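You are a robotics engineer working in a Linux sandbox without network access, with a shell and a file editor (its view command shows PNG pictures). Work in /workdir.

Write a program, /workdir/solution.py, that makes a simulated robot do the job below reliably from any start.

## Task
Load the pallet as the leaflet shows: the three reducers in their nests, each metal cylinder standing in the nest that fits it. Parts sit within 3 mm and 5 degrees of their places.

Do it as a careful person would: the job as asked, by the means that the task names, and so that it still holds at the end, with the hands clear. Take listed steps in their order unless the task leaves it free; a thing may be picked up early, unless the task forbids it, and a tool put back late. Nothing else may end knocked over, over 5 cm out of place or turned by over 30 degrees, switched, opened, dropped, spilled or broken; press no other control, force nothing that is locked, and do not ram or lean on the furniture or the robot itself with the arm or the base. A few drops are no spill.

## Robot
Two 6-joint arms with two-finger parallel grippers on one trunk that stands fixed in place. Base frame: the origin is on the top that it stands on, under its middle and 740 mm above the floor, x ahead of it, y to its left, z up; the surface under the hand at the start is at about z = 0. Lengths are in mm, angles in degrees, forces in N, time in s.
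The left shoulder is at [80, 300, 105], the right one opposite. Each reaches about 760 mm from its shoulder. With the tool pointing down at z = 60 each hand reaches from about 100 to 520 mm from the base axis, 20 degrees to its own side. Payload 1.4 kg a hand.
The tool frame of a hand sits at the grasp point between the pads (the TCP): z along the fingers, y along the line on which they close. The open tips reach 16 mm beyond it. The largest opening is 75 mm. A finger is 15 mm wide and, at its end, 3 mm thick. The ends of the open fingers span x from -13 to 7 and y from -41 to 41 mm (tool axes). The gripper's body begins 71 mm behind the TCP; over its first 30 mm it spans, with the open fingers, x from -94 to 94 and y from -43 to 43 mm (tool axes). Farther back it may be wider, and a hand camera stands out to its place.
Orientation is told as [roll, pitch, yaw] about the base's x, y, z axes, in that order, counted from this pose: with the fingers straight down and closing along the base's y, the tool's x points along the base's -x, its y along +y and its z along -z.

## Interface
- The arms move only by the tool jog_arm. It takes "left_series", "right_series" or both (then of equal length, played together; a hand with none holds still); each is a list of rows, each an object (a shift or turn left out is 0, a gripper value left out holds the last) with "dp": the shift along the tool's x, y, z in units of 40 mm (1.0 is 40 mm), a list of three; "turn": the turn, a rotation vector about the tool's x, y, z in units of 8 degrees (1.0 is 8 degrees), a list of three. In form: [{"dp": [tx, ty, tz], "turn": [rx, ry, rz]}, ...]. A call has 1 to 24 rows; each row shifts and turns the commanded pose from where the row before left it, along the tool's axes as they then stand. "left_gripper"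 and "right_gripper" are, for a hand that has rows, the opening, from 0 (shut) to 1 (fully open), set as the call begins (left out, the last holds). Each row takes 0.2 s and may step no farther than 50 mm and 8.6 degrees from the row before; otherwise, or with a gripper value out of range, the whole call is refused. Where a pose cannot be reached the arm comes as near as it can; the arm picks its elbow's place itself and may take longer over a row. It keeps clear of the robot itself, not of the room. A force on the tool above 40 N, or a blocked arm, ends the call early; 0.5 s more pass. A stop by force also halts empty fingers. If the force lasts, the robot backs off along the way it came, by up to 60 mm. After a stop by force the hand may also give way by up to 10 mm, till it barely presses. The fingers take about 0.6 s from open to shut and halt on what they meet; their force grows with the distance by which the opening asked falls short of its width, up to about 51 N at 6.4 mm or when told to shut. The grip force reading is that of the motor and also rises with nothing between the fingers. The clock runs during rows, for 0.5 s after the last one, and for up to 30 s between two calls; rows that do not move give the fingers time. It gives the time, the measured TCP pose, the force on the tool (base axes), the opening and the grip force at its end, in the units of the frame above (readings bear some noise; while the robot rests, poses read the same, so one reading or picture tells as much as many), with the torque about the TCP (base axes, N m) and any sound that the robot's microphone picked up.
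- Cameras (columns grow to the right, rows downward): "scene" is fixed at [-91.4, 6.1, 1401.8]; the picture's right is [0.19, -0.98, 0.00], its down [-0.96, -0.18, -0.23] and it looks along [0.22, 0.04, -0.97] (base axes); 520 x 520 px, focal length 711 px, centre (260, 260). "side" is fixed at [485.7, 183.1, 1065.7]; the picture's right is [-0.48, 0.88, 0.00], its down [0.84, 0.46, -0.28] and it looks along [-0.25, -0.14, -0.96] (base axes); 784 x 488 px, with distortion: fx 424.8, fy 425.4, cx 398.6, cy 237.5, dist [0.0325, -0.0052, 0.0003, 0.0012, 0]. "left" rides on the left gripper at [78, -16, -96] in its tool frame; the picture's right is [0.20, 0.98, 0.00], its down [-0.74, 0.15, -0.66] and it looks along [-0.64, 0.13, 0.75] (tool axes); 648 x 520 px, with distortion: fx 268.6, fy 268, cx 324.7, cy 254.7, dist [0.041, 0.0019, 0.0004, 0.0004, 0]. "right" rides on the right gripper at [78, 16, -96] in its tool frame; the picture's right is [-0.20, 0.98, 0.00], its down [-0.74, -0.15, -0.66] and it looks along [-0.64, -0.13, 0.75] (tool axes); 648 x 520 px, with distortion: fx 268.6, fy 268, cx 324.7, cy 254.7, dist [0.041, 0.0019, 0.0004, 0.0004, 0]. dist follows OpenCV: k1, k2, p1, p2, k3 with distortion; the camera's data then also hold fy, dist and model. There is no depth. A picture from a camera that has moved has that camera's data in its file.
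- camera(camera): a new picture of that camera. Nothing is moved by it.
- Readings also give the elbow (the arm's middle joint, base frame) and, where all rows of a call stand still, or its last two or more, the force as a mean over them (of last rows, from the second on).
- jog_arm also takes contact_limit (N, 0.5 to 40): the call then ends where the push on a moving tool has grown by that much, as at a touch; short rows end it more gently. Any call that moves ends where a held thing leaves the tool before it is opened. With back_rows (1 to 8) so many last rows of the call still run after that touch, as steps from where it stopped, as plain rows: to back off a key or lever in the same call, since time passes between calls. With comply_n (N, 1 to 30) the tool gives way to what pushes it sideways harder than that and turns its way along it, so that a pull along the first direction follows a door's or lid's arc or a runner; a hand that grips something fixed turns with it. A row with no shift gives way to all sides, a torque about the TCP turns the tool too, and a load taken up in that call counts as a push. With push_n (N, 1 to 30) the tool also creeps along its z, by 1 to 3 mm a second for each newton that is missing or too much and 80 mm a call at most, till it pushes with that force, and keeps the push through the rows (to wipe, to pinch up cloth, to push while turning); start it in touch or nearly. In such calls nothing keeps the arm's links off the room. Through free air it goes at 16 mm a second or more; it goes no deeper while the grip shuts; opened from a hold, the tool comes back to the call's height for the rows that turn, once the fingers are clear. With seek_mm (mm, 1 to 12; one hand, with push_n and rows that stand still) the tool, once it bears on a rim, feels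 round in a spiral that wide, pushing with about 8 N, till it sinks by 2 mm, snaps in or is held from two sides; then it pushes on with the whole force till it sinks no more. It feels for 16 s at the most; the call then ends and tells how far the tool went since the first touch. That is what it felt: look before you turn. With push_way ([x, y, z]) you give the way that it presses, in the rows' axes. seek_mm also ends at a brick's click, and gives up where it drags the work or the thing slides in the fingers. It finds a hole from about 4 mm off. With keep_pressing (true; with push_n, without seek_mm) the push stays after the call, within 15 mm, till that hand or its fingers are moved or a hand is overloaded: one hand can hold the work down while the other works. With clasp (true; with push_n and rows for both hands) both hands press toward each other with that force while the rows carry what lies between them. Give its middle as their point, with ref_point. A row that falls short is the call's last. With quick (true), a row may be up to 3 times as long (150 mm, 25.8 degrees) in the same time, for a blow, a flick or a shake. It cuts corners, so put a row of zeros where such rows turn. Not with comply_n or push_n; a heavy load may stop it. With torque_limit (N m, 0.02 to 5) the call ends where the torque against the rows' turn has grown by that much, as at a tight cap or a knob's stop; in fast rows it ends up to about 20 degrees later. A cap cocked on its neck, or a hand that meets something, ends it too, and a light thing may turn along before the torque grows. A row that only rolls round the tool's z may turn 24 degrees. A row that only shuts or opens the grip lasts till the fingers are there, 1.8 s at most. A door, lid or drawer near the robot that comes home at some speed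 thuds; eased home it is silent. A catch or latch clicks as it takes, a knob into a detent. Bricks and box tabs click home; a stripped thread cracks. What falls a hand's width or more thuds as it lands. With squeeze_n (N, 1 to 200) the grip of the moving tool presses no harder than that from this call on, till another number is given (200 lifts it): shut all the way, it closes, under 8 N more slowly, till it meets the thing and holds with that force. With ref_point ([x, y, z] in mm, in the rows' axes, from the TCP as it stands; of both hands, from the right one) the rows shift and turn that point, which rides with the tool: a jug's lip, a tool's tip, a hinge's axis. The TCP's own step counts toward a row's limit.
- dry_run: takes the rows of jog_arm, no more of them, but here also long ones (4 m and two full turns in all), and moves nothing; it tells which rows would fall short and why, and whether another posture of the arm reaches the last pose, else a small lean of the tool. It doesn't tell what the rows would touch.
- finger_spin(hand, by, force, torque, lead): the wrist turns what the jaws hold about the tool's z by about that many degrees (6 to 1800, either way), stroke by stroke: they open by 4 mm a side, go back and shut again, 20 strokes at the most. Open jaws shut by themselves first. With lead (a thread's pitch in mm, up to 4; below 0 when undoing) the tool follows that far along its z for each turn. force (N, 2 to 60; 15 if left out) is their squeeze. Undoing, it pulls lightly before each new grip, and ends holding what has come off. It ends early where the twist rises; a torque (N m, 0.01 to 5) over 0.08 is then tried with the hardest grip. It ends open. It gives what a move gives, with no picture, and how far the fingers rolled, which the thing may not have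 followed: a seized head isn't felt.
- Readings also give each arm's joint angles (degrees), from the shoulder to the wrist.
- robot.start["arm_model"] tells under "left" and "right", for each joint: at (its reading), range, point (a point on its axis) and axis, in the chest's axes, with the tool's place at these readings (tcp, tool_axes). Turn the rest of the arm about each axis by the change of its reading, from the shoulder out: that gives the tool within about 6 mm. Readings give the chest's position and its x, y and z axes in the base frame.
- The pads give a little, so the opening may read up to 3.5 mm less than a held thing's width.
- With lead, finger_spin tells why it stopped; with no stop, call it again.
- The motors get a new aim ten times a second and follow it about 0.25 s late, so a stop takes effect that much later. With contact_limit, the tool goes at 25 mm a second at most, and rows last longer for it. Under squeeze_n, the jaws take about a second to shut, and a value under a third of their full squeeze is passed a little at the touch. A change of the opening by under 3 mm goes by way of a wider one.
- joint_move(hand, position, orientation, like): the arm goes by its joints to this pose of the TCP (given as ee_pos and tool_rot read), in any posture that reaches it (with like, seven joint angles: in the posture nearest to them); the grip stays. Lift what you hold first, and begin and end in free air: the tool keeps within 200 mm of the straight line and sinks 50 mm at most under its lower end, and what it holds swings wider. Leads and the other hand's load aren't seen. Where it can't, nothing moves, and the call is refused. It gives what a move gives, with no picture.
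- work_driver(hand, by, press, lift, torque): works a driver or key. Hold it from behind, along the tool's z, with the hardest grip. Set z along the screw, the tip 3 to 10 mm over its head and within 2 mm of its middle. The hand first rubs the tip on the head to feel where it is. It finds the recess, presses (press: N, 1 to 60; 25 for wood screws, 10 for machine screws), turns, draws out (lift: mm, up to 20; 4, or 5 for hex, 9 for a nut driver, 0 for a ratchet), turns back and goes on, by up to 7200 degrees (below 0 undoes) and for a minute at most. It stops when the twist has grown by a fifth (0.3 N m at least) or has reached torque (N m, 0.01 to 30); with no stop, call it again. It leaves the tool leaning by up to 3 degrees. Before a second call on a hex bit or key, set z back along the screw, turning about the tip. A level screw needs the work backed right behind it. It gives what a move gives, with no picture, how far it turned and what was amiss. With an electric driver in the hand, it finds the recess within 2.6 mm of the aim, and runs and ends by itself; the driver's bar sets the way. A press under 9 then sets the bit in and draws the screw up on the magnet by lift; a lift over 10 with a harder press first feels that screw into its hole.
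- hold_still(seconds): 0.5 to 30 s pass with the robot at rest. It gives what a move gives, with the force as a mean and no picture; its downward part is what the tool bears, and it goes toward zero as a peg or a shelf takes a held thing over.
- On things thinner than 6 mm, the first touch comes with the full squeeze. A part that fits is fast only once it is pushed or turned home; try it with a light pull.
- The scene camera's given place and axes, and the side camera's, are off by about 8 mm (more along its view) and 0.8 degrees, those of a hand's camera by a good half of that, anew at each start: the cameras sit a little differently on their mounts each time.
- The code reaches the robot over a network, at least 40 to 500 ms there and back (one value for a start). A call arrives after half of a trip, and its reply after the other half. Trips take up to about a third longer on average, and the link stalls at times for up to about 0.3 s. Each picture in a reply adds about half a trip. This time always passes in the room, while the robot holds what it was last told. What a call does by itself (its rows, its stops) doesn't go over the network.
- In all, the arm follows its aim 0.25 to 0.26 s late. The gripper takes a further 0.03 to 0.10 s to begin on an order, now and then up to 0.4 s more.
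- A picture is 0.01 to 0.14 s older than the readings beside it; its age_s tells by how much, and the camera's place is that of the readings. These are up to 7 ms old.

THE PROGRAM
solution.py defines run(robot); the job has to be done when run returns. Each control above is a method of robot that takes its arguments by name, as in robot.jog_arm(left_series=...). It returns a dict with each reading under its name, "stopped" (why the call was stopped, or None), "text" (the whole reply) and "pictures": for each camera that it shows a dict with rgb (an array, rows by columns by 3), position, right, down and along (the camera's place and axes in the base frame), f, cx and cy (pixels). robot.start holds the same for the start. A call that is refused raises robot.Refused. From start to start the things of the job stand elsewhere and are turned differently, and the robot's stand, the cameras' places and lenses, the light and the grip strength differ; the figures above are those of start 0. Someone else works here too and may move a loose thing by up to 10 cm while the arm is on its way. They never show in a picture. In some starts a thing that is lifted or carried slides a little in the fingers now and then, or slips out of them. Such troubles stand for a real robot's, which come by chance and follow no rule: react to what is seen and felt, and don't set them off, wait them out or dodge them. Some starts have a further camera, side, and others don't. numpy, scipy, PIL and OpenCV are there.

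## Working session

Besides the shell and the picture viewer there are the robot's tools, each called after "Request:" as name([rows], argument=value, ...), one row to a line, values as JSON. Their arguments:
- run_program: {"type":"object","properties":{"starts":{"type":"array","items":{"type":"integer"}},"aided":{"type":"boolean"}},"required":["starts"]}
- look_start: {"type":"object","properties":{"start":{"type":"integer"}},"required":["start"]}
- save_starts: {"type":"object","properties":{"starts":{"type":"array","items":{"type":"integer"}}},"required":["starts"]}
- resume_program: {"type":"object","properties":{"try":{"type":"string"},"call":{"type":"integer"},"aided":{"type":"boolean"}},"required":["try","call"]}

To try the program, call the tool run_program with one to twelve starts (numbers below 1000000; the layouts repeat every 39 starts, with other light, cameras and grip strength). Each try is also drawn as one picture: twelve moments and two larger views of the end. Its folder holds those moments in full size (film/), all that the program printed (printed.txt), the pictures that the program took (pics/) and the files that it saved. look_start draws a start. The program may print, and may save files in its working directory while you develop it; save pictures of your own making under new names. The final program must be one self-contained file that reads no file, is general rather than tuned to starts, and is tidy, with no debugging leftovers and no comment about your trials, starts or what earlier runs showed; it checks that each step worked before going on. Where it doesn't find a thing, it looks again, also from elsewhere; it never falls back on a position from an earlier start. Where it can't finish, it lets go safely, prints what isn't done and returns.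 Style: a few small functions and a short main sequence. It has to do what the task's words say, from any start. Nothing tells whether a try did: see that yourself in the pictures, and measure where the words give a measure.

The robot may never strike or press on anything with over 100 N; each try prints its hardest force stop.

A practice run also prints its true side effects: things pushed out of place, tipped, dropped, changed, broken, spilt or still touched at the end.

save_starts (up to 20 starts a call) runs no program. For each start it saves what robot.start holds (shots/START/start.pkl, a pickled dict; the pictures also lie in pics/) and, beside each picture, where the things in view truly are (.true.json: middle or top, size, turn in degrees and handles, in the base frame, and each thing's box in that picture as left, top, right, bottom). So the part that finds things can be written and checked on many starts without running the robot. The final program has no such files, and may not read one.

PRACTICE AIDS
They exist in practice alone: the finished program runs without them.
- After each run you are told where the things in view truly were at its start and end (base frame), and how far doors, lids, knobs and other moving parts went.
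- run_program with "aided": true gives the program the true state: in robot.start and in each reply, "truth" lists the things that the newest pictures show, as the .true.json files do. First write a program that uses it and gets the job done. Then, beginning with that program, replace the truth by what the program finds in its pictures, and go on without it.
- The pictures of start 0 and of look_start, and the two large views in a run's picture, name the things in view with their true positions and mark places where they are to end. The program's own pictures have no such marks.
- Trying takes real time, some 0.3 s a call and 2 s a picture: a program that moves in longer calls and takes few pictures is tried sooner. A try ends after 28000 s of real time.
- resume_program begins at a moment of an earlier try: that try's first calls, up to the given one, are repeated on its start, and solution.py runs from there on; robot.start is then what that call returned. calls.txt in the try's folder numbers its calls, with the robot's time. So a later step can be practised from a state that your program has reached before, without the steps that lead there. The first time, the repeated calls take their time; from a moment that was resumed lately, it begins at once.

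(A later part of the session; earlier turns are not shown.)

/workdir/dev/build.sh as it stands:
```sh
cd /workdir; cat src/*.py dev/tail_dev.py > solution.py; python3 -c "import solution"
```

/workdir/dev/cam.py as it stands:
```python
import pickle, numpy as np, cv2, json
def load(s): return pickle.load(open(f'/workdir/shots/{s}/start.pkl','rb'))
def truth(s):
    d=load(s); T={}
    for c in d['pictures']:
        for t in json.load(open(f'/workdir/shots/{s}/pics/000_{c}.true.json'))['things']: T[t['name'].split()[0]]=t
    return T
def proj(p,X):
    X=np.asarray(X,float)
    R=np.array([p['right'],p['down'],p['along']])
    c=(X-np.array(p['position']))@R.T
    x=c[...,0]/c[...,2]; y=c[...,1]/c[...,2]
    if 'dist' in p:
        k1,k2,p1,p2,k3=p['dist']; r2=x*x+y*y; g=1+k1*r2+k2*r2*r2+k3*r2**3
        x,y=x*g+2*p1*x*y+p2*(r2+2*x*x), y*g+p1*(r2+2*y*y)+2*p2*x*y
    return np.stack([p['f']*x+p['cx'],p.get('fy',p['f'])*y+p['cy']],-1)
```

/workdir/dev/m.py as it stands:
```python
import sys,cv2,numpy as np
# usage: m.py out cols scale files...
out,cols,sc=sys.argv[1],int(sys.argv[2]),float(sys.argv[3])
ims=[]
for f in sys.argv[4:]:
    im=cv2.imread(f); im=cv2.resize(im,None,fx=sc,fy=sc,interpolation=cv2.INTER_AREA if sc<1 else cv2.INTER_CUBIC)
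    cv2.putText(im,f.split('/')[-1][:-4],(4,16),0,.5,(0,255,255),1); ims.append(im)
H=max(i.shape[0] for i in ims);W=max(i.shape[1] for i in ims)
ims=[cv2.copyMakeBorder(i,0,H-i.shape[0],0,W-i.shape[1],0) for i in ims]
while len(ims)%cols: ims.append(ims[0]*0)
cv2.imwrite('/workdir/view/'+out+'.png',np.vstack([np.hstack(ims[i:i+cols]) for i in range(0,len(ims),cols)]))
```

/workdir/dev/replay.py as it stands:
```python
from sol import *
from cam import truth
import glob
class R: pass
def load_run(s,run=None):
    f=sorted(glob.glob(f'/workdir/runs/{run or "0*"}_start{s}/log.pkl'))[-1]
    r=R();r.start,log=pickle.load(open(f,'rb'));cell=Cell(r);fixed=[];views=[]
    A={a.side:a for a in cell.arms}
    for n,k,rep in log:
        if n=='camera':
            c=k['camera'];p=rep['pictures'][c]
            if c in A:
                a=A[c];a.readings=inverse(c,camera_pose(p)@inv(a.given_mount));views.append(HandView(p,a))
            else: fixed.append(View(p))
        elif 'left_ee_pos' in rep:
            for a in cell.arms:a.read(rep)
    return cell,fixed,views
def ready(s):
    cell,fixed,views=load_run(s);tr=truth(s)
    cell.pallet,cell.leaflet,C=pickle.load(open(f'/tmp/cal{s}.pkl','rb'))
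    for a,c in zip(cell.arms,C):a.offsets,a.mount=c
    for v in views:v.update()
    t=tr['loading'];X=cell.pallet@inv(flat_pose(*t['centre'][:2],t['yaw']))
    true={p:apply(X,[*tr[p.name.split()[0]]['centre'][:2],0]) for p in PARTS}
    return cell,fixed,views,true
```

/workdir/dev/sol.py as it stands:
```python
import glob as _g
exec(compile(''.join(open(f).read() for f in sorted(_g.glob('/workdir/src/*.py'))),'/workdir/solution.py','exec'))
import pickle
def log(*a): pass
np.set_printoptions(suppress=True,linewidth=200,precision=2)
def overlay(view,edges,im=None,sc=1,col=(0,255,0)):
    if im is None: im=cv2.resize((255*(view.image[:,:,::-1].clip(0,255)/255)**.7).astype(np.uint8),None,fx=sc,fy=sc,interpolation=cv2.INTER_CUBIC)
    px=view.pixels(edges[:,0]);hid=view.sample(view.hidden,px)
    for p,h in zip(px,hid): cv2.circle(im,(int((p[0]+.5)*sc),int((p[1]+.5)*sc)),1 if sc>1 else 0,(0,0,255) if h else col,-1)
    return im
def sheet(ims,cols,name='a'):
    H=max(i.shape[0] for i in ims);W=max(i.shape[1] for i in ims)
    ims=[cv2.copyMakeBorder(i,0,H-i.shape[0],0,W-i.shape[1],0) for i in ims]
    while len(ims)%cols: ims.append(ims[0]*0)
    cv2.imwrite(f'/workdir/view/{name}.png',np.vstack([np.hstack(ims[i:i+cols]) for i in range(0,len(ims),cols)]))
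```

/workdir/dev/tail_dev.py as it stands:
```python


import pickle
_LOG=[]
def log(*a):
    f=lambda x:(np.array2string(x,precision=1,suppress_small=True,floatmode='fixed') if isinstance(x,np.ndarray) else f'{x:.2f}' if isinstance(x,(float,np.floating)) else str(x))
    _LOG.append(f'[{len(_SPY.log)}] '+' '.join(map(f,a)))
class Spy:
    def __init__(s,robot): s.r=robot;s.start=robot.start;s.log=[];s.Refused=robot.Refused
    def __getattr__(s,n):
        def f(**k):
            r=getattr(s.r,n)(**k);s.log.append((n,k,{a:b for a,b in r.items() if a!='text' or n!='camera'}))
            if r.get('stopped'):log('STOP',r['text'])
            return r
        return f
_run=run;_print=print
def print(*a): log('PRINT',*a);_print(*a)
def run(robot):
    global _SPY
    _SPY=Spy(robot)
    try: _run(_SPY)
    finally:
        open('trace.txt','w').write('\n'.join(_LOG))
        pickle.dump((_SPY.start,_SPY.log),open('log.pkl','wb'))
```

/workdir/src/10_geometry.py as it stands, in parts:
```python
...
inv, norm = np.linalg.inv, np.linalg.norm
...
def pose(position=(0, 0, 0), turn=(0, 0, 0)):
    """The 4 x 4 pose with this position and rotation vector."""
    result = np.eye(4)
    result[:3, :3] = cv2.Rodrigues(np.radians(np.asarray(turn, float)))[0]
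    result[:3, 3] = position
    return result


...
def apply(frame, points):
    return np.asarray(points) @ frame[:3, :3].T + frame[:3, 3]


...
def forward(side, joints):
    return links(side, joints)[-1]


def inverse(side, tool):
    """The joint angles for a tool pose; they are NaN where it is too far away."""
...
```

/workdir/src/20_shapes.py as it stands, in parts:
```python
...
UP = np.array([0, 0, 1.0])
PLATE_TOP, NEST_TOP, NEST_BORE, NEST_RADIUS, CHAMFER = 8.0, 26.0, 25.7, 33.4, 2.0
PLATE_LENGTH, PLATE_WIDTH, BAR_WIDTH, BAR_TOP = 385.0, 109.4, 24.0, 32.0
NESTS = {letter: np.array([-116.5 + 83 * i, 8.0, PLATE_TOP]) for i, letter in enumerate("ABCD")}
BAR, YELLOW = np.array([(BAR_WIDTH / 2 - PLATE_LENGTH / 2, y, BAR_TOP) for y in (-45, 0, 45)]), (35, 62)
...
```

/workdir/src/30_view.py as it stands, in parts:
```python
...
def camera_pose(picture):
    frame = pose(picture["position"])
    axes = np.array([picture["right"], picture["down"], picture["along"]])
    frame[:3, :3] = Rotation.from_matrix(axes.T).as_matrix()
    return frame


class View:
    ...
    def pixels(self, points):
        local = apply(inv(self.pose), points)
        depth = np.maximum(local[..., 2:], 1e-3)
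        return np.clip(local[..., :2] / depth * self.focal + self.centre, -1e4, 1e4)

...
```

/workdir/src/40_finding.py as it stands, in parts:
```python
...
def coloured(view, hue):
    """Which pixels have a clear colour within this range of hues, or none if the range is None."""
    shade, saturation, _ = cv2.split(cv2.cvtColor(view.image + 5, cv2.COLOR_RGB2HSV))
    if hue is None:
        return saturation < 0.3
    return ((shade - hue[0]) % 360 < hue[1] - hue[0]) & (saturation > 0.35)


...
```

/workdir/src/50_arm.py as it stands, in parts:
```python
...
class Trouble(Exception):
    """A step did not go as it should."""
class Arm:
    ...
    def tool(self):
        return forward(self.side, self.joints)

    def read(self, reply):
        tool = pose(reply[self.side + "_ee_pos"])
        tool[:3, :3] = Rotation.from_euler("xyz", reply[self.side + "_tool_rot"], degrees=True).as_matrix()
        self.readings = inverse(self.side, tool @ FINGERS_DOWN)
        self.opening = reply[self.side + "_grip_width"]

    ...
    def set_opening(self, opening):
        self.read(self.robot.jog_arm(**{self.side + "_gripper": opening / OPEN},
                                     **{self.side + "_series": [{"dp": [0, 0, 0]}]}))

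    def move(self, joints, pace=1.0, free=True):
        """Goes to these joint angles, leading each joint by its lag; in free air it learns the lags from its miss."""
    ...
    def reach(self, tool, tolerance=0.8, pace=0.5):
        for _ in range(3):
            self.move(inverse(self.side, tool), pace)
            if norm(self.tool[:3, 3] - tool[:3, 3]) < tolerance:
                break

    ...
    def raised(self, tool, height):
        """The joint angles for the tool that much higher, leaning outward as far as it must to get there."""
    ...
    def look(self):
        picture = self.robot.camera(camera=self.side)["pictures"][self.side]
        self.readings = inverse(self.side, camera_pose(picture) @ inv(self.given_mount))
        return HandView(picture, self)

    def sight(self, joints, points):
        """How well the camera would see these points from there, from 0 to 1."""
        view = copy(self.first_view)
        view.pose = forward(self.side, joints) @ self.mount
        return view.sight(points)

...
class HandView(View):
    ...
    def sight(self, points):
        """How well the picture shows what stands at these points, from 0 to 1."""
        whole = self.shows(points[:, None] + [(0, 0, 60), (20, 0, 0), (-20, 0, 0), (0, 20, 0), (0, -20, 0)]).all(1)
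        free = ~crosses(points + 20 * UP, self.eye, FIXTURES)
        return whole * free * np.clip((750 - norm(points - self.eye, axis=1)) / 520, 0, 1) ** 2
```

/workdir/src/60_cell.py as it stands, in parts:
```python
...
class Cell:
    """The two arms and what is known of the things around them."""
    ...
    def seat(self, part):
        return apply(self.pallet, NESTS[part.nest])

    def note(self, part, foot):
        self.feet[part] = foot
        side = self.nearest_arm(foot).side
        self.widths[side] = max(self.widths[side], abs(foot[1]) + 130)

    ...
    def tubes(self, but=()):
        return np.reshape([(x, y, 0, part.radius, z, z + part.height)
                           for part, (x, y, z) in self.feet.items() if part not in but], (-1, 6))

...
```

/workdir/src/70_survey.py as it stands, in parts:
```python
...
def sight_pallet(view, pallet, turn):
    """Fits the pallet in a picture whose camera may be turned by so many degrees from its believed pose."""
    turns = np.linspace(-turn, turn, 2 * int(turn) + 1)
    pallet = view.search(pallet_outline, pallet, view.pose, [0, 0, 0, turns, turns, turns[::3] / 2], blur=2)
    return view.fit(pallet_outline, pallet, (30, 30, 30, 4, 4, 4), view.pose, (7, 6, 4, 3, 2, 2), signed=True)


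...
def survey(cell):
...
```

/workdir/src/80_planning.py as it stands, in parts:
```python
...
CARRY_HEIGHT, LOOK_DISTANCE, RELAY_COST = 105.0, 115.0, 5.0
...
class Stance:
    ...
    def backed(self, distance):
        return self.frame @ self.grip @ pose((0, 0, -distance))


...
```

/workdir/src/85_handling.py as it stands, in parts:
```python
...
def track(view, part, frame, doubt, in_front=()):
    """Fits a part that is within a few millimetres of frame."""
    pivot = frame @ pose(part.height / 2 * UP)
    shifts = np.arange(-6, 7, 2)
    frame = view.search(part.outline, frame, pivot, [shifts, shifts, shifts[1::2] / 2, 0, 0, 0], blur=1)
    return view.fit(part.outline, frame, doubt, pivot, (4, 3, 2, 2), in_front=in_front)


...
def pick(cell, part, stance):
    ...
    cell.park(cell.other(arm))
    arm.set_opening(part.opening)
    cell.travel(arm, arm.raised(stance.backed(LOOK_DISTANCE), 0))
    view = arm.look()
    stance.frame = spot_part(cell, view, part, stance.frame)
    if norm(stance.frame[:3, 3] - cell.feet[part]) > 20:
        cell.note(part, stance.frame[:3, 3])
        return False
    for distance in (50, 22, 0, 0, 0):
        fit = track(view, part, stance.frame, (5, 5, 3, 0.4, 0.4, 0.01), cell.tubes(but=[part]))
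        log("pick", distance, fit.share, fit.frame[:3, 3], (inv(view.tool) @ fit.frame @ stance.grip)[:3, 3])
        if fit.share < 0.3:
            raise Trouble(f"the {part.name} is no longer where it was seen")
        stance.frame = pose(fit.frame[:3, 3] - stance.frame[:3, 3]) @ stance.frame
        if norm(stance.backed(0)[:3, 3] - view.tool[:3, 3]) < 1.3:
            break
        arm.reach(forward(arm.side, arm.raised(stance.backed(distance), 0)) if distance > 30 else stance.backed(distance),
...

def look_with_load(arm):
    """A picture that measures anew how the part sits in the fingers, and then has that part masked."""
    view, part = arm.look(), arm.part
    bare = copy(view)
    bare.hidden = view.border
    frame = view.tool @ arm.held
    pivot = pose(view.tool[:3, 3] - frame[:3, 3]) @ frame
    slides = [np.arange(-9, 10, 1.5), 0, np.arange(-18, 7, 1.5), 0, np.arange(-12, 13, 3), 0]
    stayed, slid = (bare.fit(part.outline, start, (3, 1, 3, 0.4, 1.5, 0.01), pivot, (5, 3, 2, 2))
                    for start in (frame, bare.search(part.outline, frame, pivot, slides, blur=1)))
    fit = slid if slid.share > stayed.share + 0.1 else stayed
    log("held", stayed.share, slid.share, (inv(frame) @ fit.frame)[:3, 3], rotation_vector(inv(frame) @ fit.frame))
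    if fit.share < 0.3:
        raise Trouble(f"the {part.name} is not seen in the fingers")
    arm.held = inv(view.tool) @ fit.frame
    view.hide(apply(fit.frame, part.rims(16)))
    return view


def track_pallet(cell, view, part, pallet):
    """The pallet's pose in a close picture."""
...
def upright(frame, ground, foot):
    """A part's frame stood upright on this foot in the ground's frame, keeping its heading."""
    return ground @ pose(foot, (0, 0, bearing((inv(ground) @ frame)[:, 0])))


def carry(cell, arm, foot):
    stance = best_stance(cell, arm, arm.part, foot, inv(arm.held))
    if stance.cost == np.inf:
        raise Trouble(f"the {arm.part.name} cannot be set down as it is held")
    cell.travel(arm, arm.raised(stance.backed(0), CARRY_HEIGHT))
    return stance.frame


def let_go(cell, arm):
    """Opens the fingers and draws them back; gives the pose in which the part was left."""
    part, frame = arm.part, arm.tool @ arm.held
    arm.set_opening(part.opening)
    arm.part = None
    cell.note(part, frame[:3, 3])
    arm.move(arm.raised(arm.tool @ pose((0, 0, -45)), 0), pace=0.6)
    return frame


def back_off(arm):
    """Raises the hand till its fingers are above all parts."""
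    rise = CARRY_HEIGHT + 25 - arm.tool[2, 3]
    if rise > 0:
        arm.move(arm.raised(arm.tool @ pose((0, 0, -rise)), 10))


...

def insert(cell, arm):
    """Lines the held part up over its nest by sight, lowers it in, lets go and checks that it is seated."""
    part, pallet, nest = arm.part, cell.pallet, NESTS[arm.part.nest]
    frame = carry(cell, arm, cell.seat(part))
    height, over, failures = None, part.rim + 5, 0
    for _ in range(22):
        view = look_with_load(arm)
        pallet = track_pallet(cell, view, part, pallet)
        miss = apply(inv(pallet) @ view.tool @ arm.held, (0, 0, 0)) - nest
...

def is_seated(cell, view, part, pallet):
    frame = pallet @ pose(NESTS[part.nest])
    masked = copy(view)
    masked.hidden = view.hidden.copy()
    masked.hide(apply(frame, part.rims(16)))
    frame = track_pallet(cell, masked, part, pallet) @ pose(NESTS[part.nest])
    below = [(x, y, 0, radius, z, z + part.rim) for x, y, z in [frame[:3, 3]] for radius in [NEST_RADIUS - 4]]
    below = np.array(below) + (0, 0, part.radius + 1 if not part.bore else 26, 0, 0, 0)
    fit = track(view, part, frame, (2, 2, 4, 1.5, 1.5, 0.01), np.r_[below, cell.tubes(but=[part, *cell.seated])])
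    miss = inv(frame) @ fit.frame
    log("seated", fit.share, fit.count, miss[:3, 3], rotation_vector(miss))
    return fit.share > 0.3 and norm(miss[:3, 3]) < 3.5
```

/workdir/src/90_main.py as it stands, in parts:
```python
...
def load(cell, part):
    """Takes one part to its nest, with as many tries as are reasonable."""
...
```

```bash
cd /workdir && python3 - <<'E'
import re
p='dev/tail_dev.py';s=open(p).read()
s=s.replace("s.log.append((n,k,{a:b for a,b in r.items() if a!='text' or n!='camera'}))","s.log.append((n,k,{a:({c:{x:y for x,y in q.items() if x!='rgb'} for c,q in b.items()} if a=='pictures' else b) for a,b in r.items()}))")
open(p,'w').write(s)
import pickle
f='runs/013_start1/log.pkl';st,lg=pickle.load(open(f,'rb'))
for n,k,r in lg:
    for q in r.get('pictures',{}).values(): q.pop('rgb')
pickle.dump((st,lg),open(f,'wb'))
E
cat >> dev/replay.py <<'E'
def load_log(d):
    d=sorted(glob.glob(f'/workdir/runs/{d}*'))[-1]
    st,lg=pickle.load(open(d+'/log.pkl','rb'))
    files=[f for f in sorted(glob.glob(d+'/pics/*.png'),key=lambda f:int(f.split('/')[-1].split('_')[0])) if not f.split('/')[-1].startswith('000')];i=0
    for n,k,r in lg:
        for c,q in r.get('pictures',{}).items():
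            assert files[i].endswith(c+'.png');q['file']=files[i];i+=1
    return st,lg
def with_rgb(r):
    r=dict(r);r['pictures']={c:dict(q,rgb=cv2.imread(q['file'])[:,:,::-1]) for c,q in r.get('pictures',{}).items()};return r
class Player:
    """Returns logged replies in order."""
    class Refused(Exception): pass
    def __init__(s,d): s.start,s.log=load_log(d);s.i=0
    def __getattr__(s,n):
        def f(**k):
            m,kk,r=s.log[s.i];s.i+=1
            assert m==n,(s.i,m,n);return with_rgb(r)
        return f
E
cat > dev/t_bar.py <<'E'
from replay import *
import sol
r=Player('013');cell=Cell(r)
survey(cell)
print(r.i,cell.pallet[:3,3],[a.offsets for a in cell.arms])
pickle.dump((cell.pallet,cell.leaflet,[(a.offsets,a.mount) for a in cell.arms]),open('/tmp/cal1.pkl','wb'))
E
cd dev && time python3 t_bar.py; python3 m.py a 3 0.66 ../runs/013_start1/pics/0{49,52,56,58,77,81}_*.png
```

```text
47 [266.99 -21.88   0.  ] [array([-1.16,  0.05,  0.26, -1.46, -0.07, -0.24]), array([-0.29,  0.57, -0.06, -1.92,  0.54,  0.66])]
real	0m20.206s
user	0m23.979s
sys	0m0.433s
```

View /workdir/view/a.png

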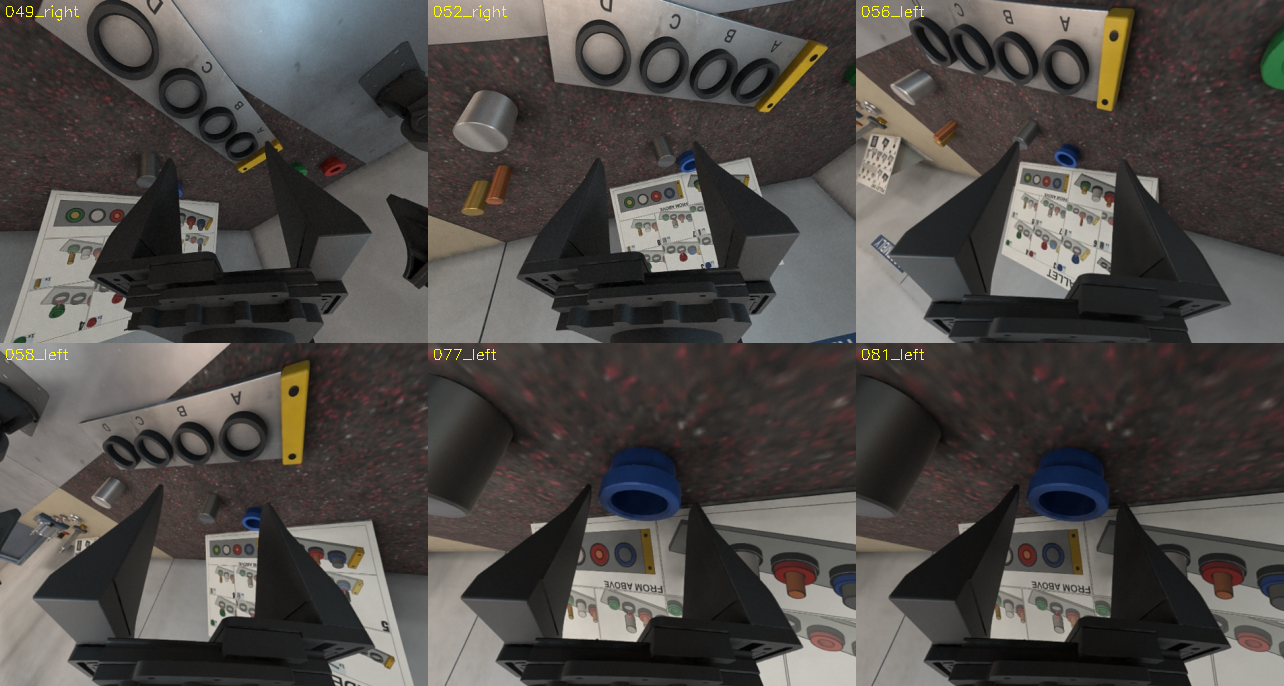

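```bash
cd /workdir/dev && sed -i 's/^PLATE_TOP, NEST_TOP, NEST_BORE, NEST_RADIUS, CHAMFER = 8.0, 26.0,/PLATE_TOP, NEST_TOP, NEST_BORE, NEST_RADIUS, CHAMFER = 14.0, 32.0,/' ../src/20_shapes.py && cat > t_bar.py <<'E'
from replay import *
st,lg=load_log('013');r=R();r.start=st;cell=Cell(r)
cell.pallet,cell.leaflet,C=pickle.load(open('/tmp/cal1.pkl','rb'))
for a,c in zip(cell.arms,C):a.offsets,a.mount=c
A={a.side:a for a in cell.arms};ims=[]
for n,k,rep in lg[:47]:
    if n=='camera' and k['camera'] in A:
        a=A[k['camera']];p=with_rgb(rep)['pictures'][a.side]
        a.readings=inverse(a.side,camera_pose(p)@inv(a.given_mount));v=HandView(p,a)
        P=pose((0,0,-6))@cell.pallet
        if v.sight(apply(P,BAR)).sum()<1.2: continue
        f=sight_pallet(v,P,2)
        y=coloured(v,YELLOW);out=[]
        for top in range(20,42,2):
            m=np.zeros(y.shape,np.uint8)
            c=np.array([(x,yy,z) for x in(-192.5,-168.5) for yy in(-55,55) for z in(14,top)])
            cv2.fillConvexPoly(m,cv2.convexHull((v.pixels(apply(f.frame,c))*16).astype(np.int32)),1,shift=4)
            near=cv2.dilate(m,np.ones((31,31)))>0
            out.append(((m>0)&y).sum()/(((m>0)|y)&near).sum())
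        print(p['file'][-12:],round(f.share,2),20+2*np.argmax(out),np.array(out))
E
python3 t_bar.py
```

```text
008_left.png 1.0 40 [0.73 0.75 0.76 0.77 0.79 0.8  0.82 0.83 0.84 0.84 0.85]
010_left.png 1.0 34 [0.74 0.77 0.8  0.83 0.86 0.89 0.91 0.92 0.92 0.89 0.86]
012_left.png 0.97 36 [0.7  0.73 0.76 0.79 0.82 0.85 0.87 0.88 0.88 0.87 0.84]
015_left.png 0.96 34 [0.69 0.73 0.77 0.8  0.84 0.88 0.91 0.91 0.88 0.84 0.81]
056_left.png 0.88 26 [0.73 0.75 0.77 0.78 0.77 0.76 0.75 0.73 0.72 0.71 0.69]
058_left.png 0.9 28 [0.78 0.78 0.78 0.79 0.79 0.79 0.78 0.77 0.76 0.75 0.74]
```

```bash
cd /workdir && python3 - <<'E'
p='src/85_handling.py';s=open(p).read()
a=s.index('    for distance in (50, 22, 0, 0, 0):');b=s.index('def look_with_load')
s=s[:a]+'''    for distance in (40, 0, 0, 0, 0):
        fit = track(view, part, stance.frame, (5, 5, 3, 0.4, 0.4, 0.01), cell.tubes(but=[part]))
        log("pick", distance, fit.share, fit.frame[:3, 3], (inv(view.tool) @ fit.frame @ stance.grip)[:3, 3])
        if fit.share < 0.3:
            raise Trouble(f"the {part.name} is no longer where it was seen")
        stance.frame = pose(fit.frame[:3, 3] - stance.frame[:3, 3]) @ stance.frame
        if norm(stance.backed(0)[:3, 3] - view.tool[:3, 3]) < 2:
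            break
        if norm(stance.backed(distance)[:3, 3] - view.tool[:3, 3]) > 30 > distance:
            arm.reach(stance.backed(18), tolerance=4)
        arm.reach(forward(arm.side, arm.raised(stance.backed(distance), 0)) if distance > 30 else stance.backed(distance),
                  tolerance=1.5 + distance / 8)
        view = arm.look()
    arm.set_opening(0)
    log("grip", arm.opening, 2 * part.radius)
    if not -5 < arm.opening - 2 * part.radius < 2:
        raise Trouble(f"the fingers did not close on the {part.name}")
    arm.part, arm.held, arm.empty_lag = part, inv(view.tool) @ stance.frame, arm.lag.copy()
    arm.held[1, 3] = 0
    del cell.feet[part]
    arm.move(arm.raised(stance.backed(0), 40), pace=0.5)
    arm.move(arm.raised(stance.backed(0), CARRY_HEIGHT))
    log("lag", arm.lag.mean(0) - arm.empty_lag.mean(0), arm.tool[:3, 3] - stance.backed(0)[:3, 3], arm.opening)
    return True


'''+s[b:]
s=s.replace('''    arm.part = None
    cell.note(part, frame[:3, 3])''','''    arm.part, arm.lag = None, arm.empty_lag
    cell.note(part, frame[:3, 3])''')
a=s.index('def insert(');b=s.index('def is_seated')
s=s[:a]+'''def line_up(cell, arm, frame, pallet):
    """Brings the held part just over its nest by sight; gives the pallet's pose as last seen."""
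    part, nest = arm.part, NESTS[arm.part.nest]
    for step in range(12):
        view = look_with_load(arm)
        pallet = track_pallet(cell, view, part, pallet)
        now = inv(pallet) @ view.tool @ arm.held
        miss, lean = now[:3, 3] - nest, np.degrees(np.arccos(now[2, 2]))
        log("   line", miss, lean, arm.opening)
        if miss[2] < part.rim + 9 and norm(miss[:2]) < 1 + 0.15 * step and lean < 3:
            return pallet
        far = miss[2] > part.rim + 40 or norm(miss[:2]) > 12 or lean > 6
        goal = upright(frame, pallet, nest + (part.rim + (20 if far else 5)) * UP)
        if far:
            arm.reach(forward(arm.side, arm.raised(goal @ inv(arm.held), 0)), tolerance=3)
        elif lean > 2.5:
            arm.reach(goal @ inv(arm.held), tolerance=1)
        else:
            arm.reach(pose(goal[:3, 3] - apply(pallet, now[:3, 3])) @ view.tool, tolerance=1)
    raise Trouble(f"the {part.name} could not be lined up")


def lower(arm, pallet):
    """Lowers the held part straight down, never aiming far below where it is; tells whether it reached the plate."""
    start = arm.tool

    def height(tool):
        return apply(inv(pallet) @ tool @ arm.held, (0, 0, 0))[2] - PLATE_TOP

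    stuck = 0
    while stuck < 2:
        before = height(arm.tool)
        aim = max(before - 15 - 6 * stuck, -4)
        arm.move(inverse(arm.side, pose((aim - height(start)) * pallet[:3, 2]) @ start), pace=0.15, free=False)
        log("   lower", aim, apply(inv(pallet) @ arm.tool @ arm.held, (0, 0, 0)) - NESTS[arm.part.nest])
        if aim == -4 and height(arm.tool) < 5:
            return True
        stuck = stuck + 1 if height(arm.tool) > min(before - 3, arm.part.rim + 99) or abs(height(arm.tool) - arm.part.rim + 1) < 3 else 0
    arm.move(inverse(arm.side, start), pace=0.3, free=False)
    return False


def insert(cell, arm):
    """Lines the held part up over its nest, lowers it in, lets go and checks that it is seated."""
    part, pallet = arm.part, cell.pallet
    frame = carry(cell, arm, cell.seat(part))
    for _ in range(4):
        pallet = line_up(cell, arm, frame, pallet)
        if lower(arm, pallet):
            break
    else:
        raise Trouble(f"the {part.name} does not go into its nest")
    let_go(cell, arm)
    view = arm.look()
    good = is_seated(cell, view, part, pallet)
    back_off(arm)
    if good:
        cell.note(part, cell.seat(part))
        cell.seated.append(part)


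'''+s[b:]
s=s.replace("(2, 2, 4, 1.5, 1.5, 0.01), np.r_","(0.4, 0.4, 4, 1, 1, 0.01), np.r_").replace("norm(miss[:3, 3]) < 3.5","norm(miss[:2, 3]) < 4 and miss[2, 3] < 4")
open(p,'w').write(s)
E
sh dev/build.sh
```

```text
(no output)
```

Request:
run_program(starts=[2,3,4,5], aided=true)

```text
start 2: the program ran to its end; ended at 494 s after 473 calls; force stops 0; side effects: none; picture: runs/014_start2/film.png
truly, at the start (base frame, mm): loading pallet middle [367.0, 200.0, 16.0], turned -72.0 degrees; blue reducer middle [289.0, 462.0, 16.0], turned -100.0 degrees; red reducer middle [183.0, 550.0, 16.0], turned -59.0 degrees; green reducer middle [500.0, 494.0, 16.0], turned -53.0 degrees; steel cylinder middle [98.0, -101.0, 29.0], turned 130.0 degrees; copper cylinder middle [326.0, -113.0, 38.0], turned 144.0 degrees; aluminium cylinder middle [123.0, 154.0, 35.0], turned 73.0 degrees; brass cylinder middle [186.0, -177.0, 33.0], turned -57.0 degrees; leaflet middle [621.0, 162.0, 133.0], turned -91.0 degrees; belt pulley middle [295.0, -676.0, 10.0], turned -90.0 degrees
truly, at the end (base frame, mm): loading pallet middle [367.0, 200.0, 16.0], turned -72.0 degrees; blue reducer middle [339.0, 313.0, 30.0], turned -131.0 degrees; red reducer middle [365.0, 235.0, 30.0], turned -150.0 degrees; green reducer middle [415.0, 79.0, 30.0], turned -106.0 degrees; steel cylinder middle [340.0, 313.0, 43.0], turned -94.0 degrees; copper cylinder middle [365.0, 235.0, 52.0], turned -172.0 degrees; aluminium cylinder middle [390.0, 157.0, 49.0], turned 73.0 degrees; brass cylinder middle [414.0, 79.0, 47.0], turned 66.0 degrees; belt pulley middle [295.0, -676.0, 10.0], turned -90.0 degrees
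The pallet is loaded.

start 3: the program ran to its end; ended at 828 s after 537 calls; force stops 0; side effects: none; picture: runs/014_start3/film.png
truly, at the start (base frame, mm): loading pallet middle [415.0, 298.0, 16.0], turned 86.0 degrees; blue reducer middle [110.0, 472.0, 16.0], turned -103.0 degrees; red reducer middle [307.0, 637.0, 16.0], turned 39.0 degrees; green reducer middle [221.0, 382.0, 16.0], turned 77.0 degrees; steel cylinder middle [350.0, -45.0, 29.0], turned 58.0 degrees; copper cylinder middle [275.0, 180.0, 38.0], turned 110.0 degrees; aluminium cylinder middle [259.0, -88.0, 35.0], turned -100.0 degrees; brass cylinder middle [375.0, 25.0, 33.0], turned -161.0 degrees; leaflet middle [606.0, 204.0, 133.0], turned -88.0 degrees
truly, at the end (base frame, mm): loading pallet middle [415.0, 298.0, 16.0], turned 86.0 degrees; blue reducer middle [399.0, 183.0, 30.0], turned 127.0 degrees; red reducer middle [405.0, 265.0, 30.0], turned -69.0 degrees; green reducer middle [417.0, 429.0, 30.0], turned 41.0 degrees; steel cylinder middle [399.0, 182.0, 43.0], turned 109.0 degrees; copper cylinder middle [405.0, 264.0, 52.0], turned 135.0 degrees; aluminium cylinder middle [410.0, 347.0, 49.0], turned 3.0 degrees; brass cylinder middle [417.0, 429.0, 47.0], turned -131.0 degrees; leaflet middle [606.0, 204.0, 133.0], turned -88.0 degrees; belt pulley middle [345.0, -626.0, 10.0], turned -90.0 degrees
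Trying again: the left arm was stopped: stopped in row 6 (left hand): the held thing left the tool; the commanded pose is now the measured one.
Stopped: the brass cylinder could not be loaded.
Not done: brass cylinder

start 4: the program ran to its end; ended at 1452 s after 4125 calls; force stops 0; side effects: none; picture: runs/014_start4/film.png
truly, at the start (base frame, mm): loading pallet middle [319.0, 55.0, 16.0], turned 40.0 degrees; blue reducer middle [541.0, 323.0, 16.0], turned -80.0 degrees; red reducer middle [341.0, 295.0, 16.0], turned 24.0 degrees; green reducer middle [450.0, 292.0, 16.0], turned -19.0 degrees; steel cylinder middle [503.0, -296.0, 29.0], turned 111.0 degrees; copper cylinder middle [240.0, -301.0, 38.0], turned 175.0 degrees; aluminium cylinder middle [209.0, -201.0, 35.0], turned 83.0 degrees; brass cylinder middle [388.0, -200.0, 33.0], turned 104.0 degrees; leaflet middle [650.0, 46.0, 133.0], turned -96.0 degrees
truly, at the end (base frame, mm): loading pallet middle [319.0, 55.0, 16.0], turned 40.0 degrees; blue reducer middle [225.0, -13.0, 30.0], turned -134.0 degrees; red reducer middle [288.0, 39.0, 30.0], turned 156.0 degrees; green reducer middle [414.0, 145.0, 30.0], turned -61.0 degrees; steel cylinder middle [225.0, -13.0, 43.0], turned 169.0 degrees; copper cylinder middle [287.0, 38.0, 52.0], turned -110.0 degrees; aluminium cylinder middle [351.0, 92.0, 49.0], turned 55.0 degrees; brass cylinder middle [97.0, -106.0, 33.0], turned -176.0 degrees
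Trying again: the pallet is no longer where it was seen.
Trying again: the pallet is no longer where it was seen.
Trying again: the pallet is no longer where it was seen.
Stopped: the brass cylinder could not be loaded.
Not done: brass cylinder

start 5: the program ran to its end; ended at 596 s after 409 calls; force stops 0; side effects: none; picture: runs/014_start5/film.png
truly, at the start (base frame, mm): loading pallet middle [280.0, 20.0, 16.0], turned 10.0 degrees; blue reducer middle [534.0, 169.0, 16.0], turned -78.0 degrees; red reducer middle [457.0, 309.0, 16.0], turned -39.0 degrees; green reducer middle [269.0, 196.0, 16.0], turned -76.0 degrees; steel cylinder middle [347.0, -414.0, 29.0], turned -98.0 degrees; copper cylinder middle [379.0, -355.0, 38.0], turned -175.0 degrees; aluminium cylinder middle [354.0, -251.0, 35.0], turned -129.0 degrees; brass cylinder middle [301.0, -582.0, 33.0], turned 170.0 degrees; leaflet middle [641.0, -209.0, 133.0], turned -84.0 degrees
truly, at the end (base frame, mm): loading pallet middle [280.0, 20.0, 16.0], turned 10.0 degrees; blue reducer middle [164.0, 7.0, 30.0], turned -132.0 degrees; red reducer middle [245.0, 21.0, 30.0], turned 153.0 degrees; green reducer middle [407.0, 50.0, 30.0], turned -84.0 degrees; steel cylinder middle [165.0, 6.0, 43.0], turned -87.0 degrees; copper cylinder middle [245.0, 21.0, 52.0], turned -107.0 degrees; aluminium cylinder middle [326.0, 36.0, 49.0], turned -88.0 degrees; brass cylinder middle [408.0, 50.0, 47.0], turned -88.0 degrees
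The pallet is loaded.
```

```bash
cd /workdir; for s in 2 3 4 5; do echo == $s; grep -c . runs/014_start$s/trace.txt; grep -E "PLAN|PRINT|STOP|seated" runs/014_start$s/trace.txt | cut -c1-150; done
```

```text
== 2
196
[50] PLAN blue reducer left 2.02 None
[72] seated 0.87 54 [-0.1  1.6 -1.1] [-0.1  0.2  0.0]
[73] PLAN red reducer left 2.02 None
[99] seated 0.66 23 [ 1.9  1.9 -2.2] [-0.4 -0.3  0.0]
[100] PLAN green reducer left 2.61 None
[138] seated 0.79 41 [ 1.6  2.0 -2.5] [0.1 0.4 0.0]
[189] PLAN steel cylinder left 2.65 None
[225] seated 0.74 35 [-0.1 -2.0  2.7] [-0.0 -0.4 -0.0]
[226] PLAN copper cylinder left 2.40 None
[258] seated 0.89 51 [-0.0  2.0  0.2] [ 0.2  0.2 -0.0]
[320] PLAN aluminium cylinder left 2.39 None
[347] seated 0.90 56 [-0.0 -0.4  1.1] [ 0.0 -0.2 -0.0]
[372] PLAN brass cylinder left 1.90 None
[397] PLAN brass cylinder left 3.30 None
[437] seated 0.69 33 [-1.9  6.1 -0.5] [ 0.1  0.6 -0.0]
[438] PLAN brass cylinder left 2.79 None
[471] seated 0.89 42 [-2.0 -2.0  1.7] [0.3 0.3 0.0]
[473] PRINT The pallet is loaded.
== 3
342
[82] PLAN blue reducer left 2.59 None
[112] seated 0.82 55 [-0.6 -1.7 -1.2] [ 0.0  0.5 -0.0]
[113] PLAN red reducer left 2.12 None
[123] STOP time: 207.7
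[124] PRINT Trying again: the left arm was stopped: stopped in row 6 (left hand): the held thing left the tool; the commanded pose is now the measured
[152] PLAN red reducer left 2.11 None
[181] seated 0.57 21 [-2.2 -1.6 -1.9] [ 0.6  0.3 -0.0]
[196] PLAN green reducer left 2.61 None
[223] seated 0.79 49 [-0.6  0.1  0.0] [ 0.7  0.7 -0.0]
[224] PLAN steel cylinder left 2.90 None
[251] seated 0.75 38 [-1.8 -2.0 -0.5] [ 0.1 -0.0  0.0]
[252] PLAN copper cylinder left 1.42 None
[279] seated 0.74 43 [ 0.3 -4.0 -1.4] [-0.1 -0.5 -0.0]
[280] PLAN aluminium cylinder left 1.54 None
[306] seated 0.69 44 [-0.2 -0.2  1.3] [-0.8  0.6 -0.0]
[307] PLAN brass cylinder left 1.56 None
[330] seated 0.62 34 [ 3.9 -2.1 -1.4] [-0.2  0.1 -0.0]
[331] PLAN brass cylinder left 2.98 None
[360] seated 0.60 31 [ 5.9 -4.0 -2.9] [-0.0  0.1  0.0]
[361] PLAN brass cylinder left 2.93 None
[385] seated 0.48 26 [ 6.0 -3.9 -2.8] [-0.4  0.3  0.0]
[386] PLAN brass cylinder left 2.94 None
[418] seated 0.50 27 [ 5.9 -4.0 -3.0] [-0.1  0.1  0.0]
[419] PLAN brass cylinder left 2.91 None
[449] seated 0.63 31 [ 5.9 -2.1 -2.6] [-0.2 -0.0 -0.0]
[450] PLAN brass cylinder left 3.02 None
[475] seated 0.56 30 [ 6.0 -4.1 -3.4] [-0.4  0.1  0.0]
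[476] PLAN brass cylinder left 2.99 None
[505] seated 0.75 39 [ 3.8 -2.4 -2.3] [-0.8  0.2  0.0]
[506] PLAN brass cylinder left 2.96 None
[536] seated 0.77 40 [ 3.9 -1.9 -2.1] [ 0.3 -0.1 -0.0]
[537] PRINT Stopped: the brass cylinder could not be loaded.
[537] PRINT Not done: brass cylinder
== 4
261
[52] PLAN blue reducer left 2.76 None
[80] seated 0.77 50 [-0.5 -1.9 -1.3] [-0.1  0.5 -0.0]
[81] PLAN red reducer left 2.01 None
[106] seated 0.78 28 [-3.6 -2.1 -2.9] [-0.0 -0.5  0.0]
[107] PLAN red reducer left 3.11 None
[131] seated 0.74 29 [-2.2 -1.5 -1.7] [ 0.5  0.3 -0.0]
[132] PLAN green reducer left 2.38 None
[157] seated 0.67 36 [ 1.6 -1.9 -1.9] [-0.2  0.5 -0.0]
[158] PLAN steel cylinder right 1.69 None
[189] seated 0.85 41 [-2.0  0.4  2.4] [ 0.3  0.2 -0.0]
[190] PLAN copper cylinder right 2.25 None
[216] seated 0.71 39 [ 1.9  0.5 -1.6] [ 0.5 -0.0  0.0]
[230] PLAN aluminium cylinder right 2.29 None
[281] seated 0.60 36 [-0.1  0.1  0.2] [ 0.1 -0.1 -0.0]
[579] PLAN brass cylinder right 1.45 None
[598] PRINT Trying again: the pallet is no longer where it was seen.
[1023] PLAN brass cylinder right 1.46 [ 110.0 -100.0    0.0]
[1580] PLAN brass cylinder right 1.86 [130.0 120.0   0.0]
[2096] PLAN brass cylinder right 2.44 None
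[2113] PRINT Trying again: the pallet is no longer where it was seen.
[2538] PLAN brass cylinder right 1.46 [ 110.0 -100.0    0.0]
[3091] PLAN brass cylinder right 1.86 [130.0 120.0   0.0]
[3636] PLAN brass cylinder right 2.44 None
[3657] PRINT Trying again: the pallet is no longer where it was seen.
[4095] PLAN brass cylinder right 1.46 [ 110.0 -100.0    0.0]
[4125] PRINT Stopped: the brass cylinder could not be loaded.
[4125] PRINT Not done: brass cylinder
== 5
236
[57] PLAN blue reducer left 2.64 None
[95] seated 0.76 47 [ 0.0 -1.8 -1.4] [ 0.0 -0.1 -0.0]
[96] PLAN red reducer left 2.09 None
[122] seated 0.62 23 [ 3.8 -1.9 -2.6] [-0.2  0.6  0.0]
[123] PLAN red reducer left 2.69 None
[155] seated 0.72 26 [-2.2 -1.6 -2.3] [ 0.4 -0.0 -0.0]
[156] PLAN green reducer left 2.05 None
[182] seated 0.78 40 [ 2.1 -1.5 -1.9] [ 0.8 -0.3  0.0]
[206] PLAN steel cylinder right 2.85 None
[242] seated 0.53 25 [ 1.9  0.1 -0.4] [0.1 0.0 0.0]
[243] PLAN copper cylinder right 1.66 None
[280] seated 0.75 41 [ 3.7  2.2 -1.2] [-0.1 -0.1  0.0]
[281] PLAN copper cylinder right 2.19 None
[323] seated 0.61 33 [ 2.4 -0.4 -0.2] [-0.7 -0.8  0.0]
[324] PLAN aluminium cylinder right 1.38 None
[355] seated 0.91 58 [-0.2 -0.3  1.9] [ 0.6 -0.1 -0.0]
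[356] PLAN brass cylinder right 1.46 None
[407] seated 0.73 36 [ 1.9 -0.1  0.4] [ 0.0  0.0 -0.0]
[409] PRINT The pallet is loaded.
```

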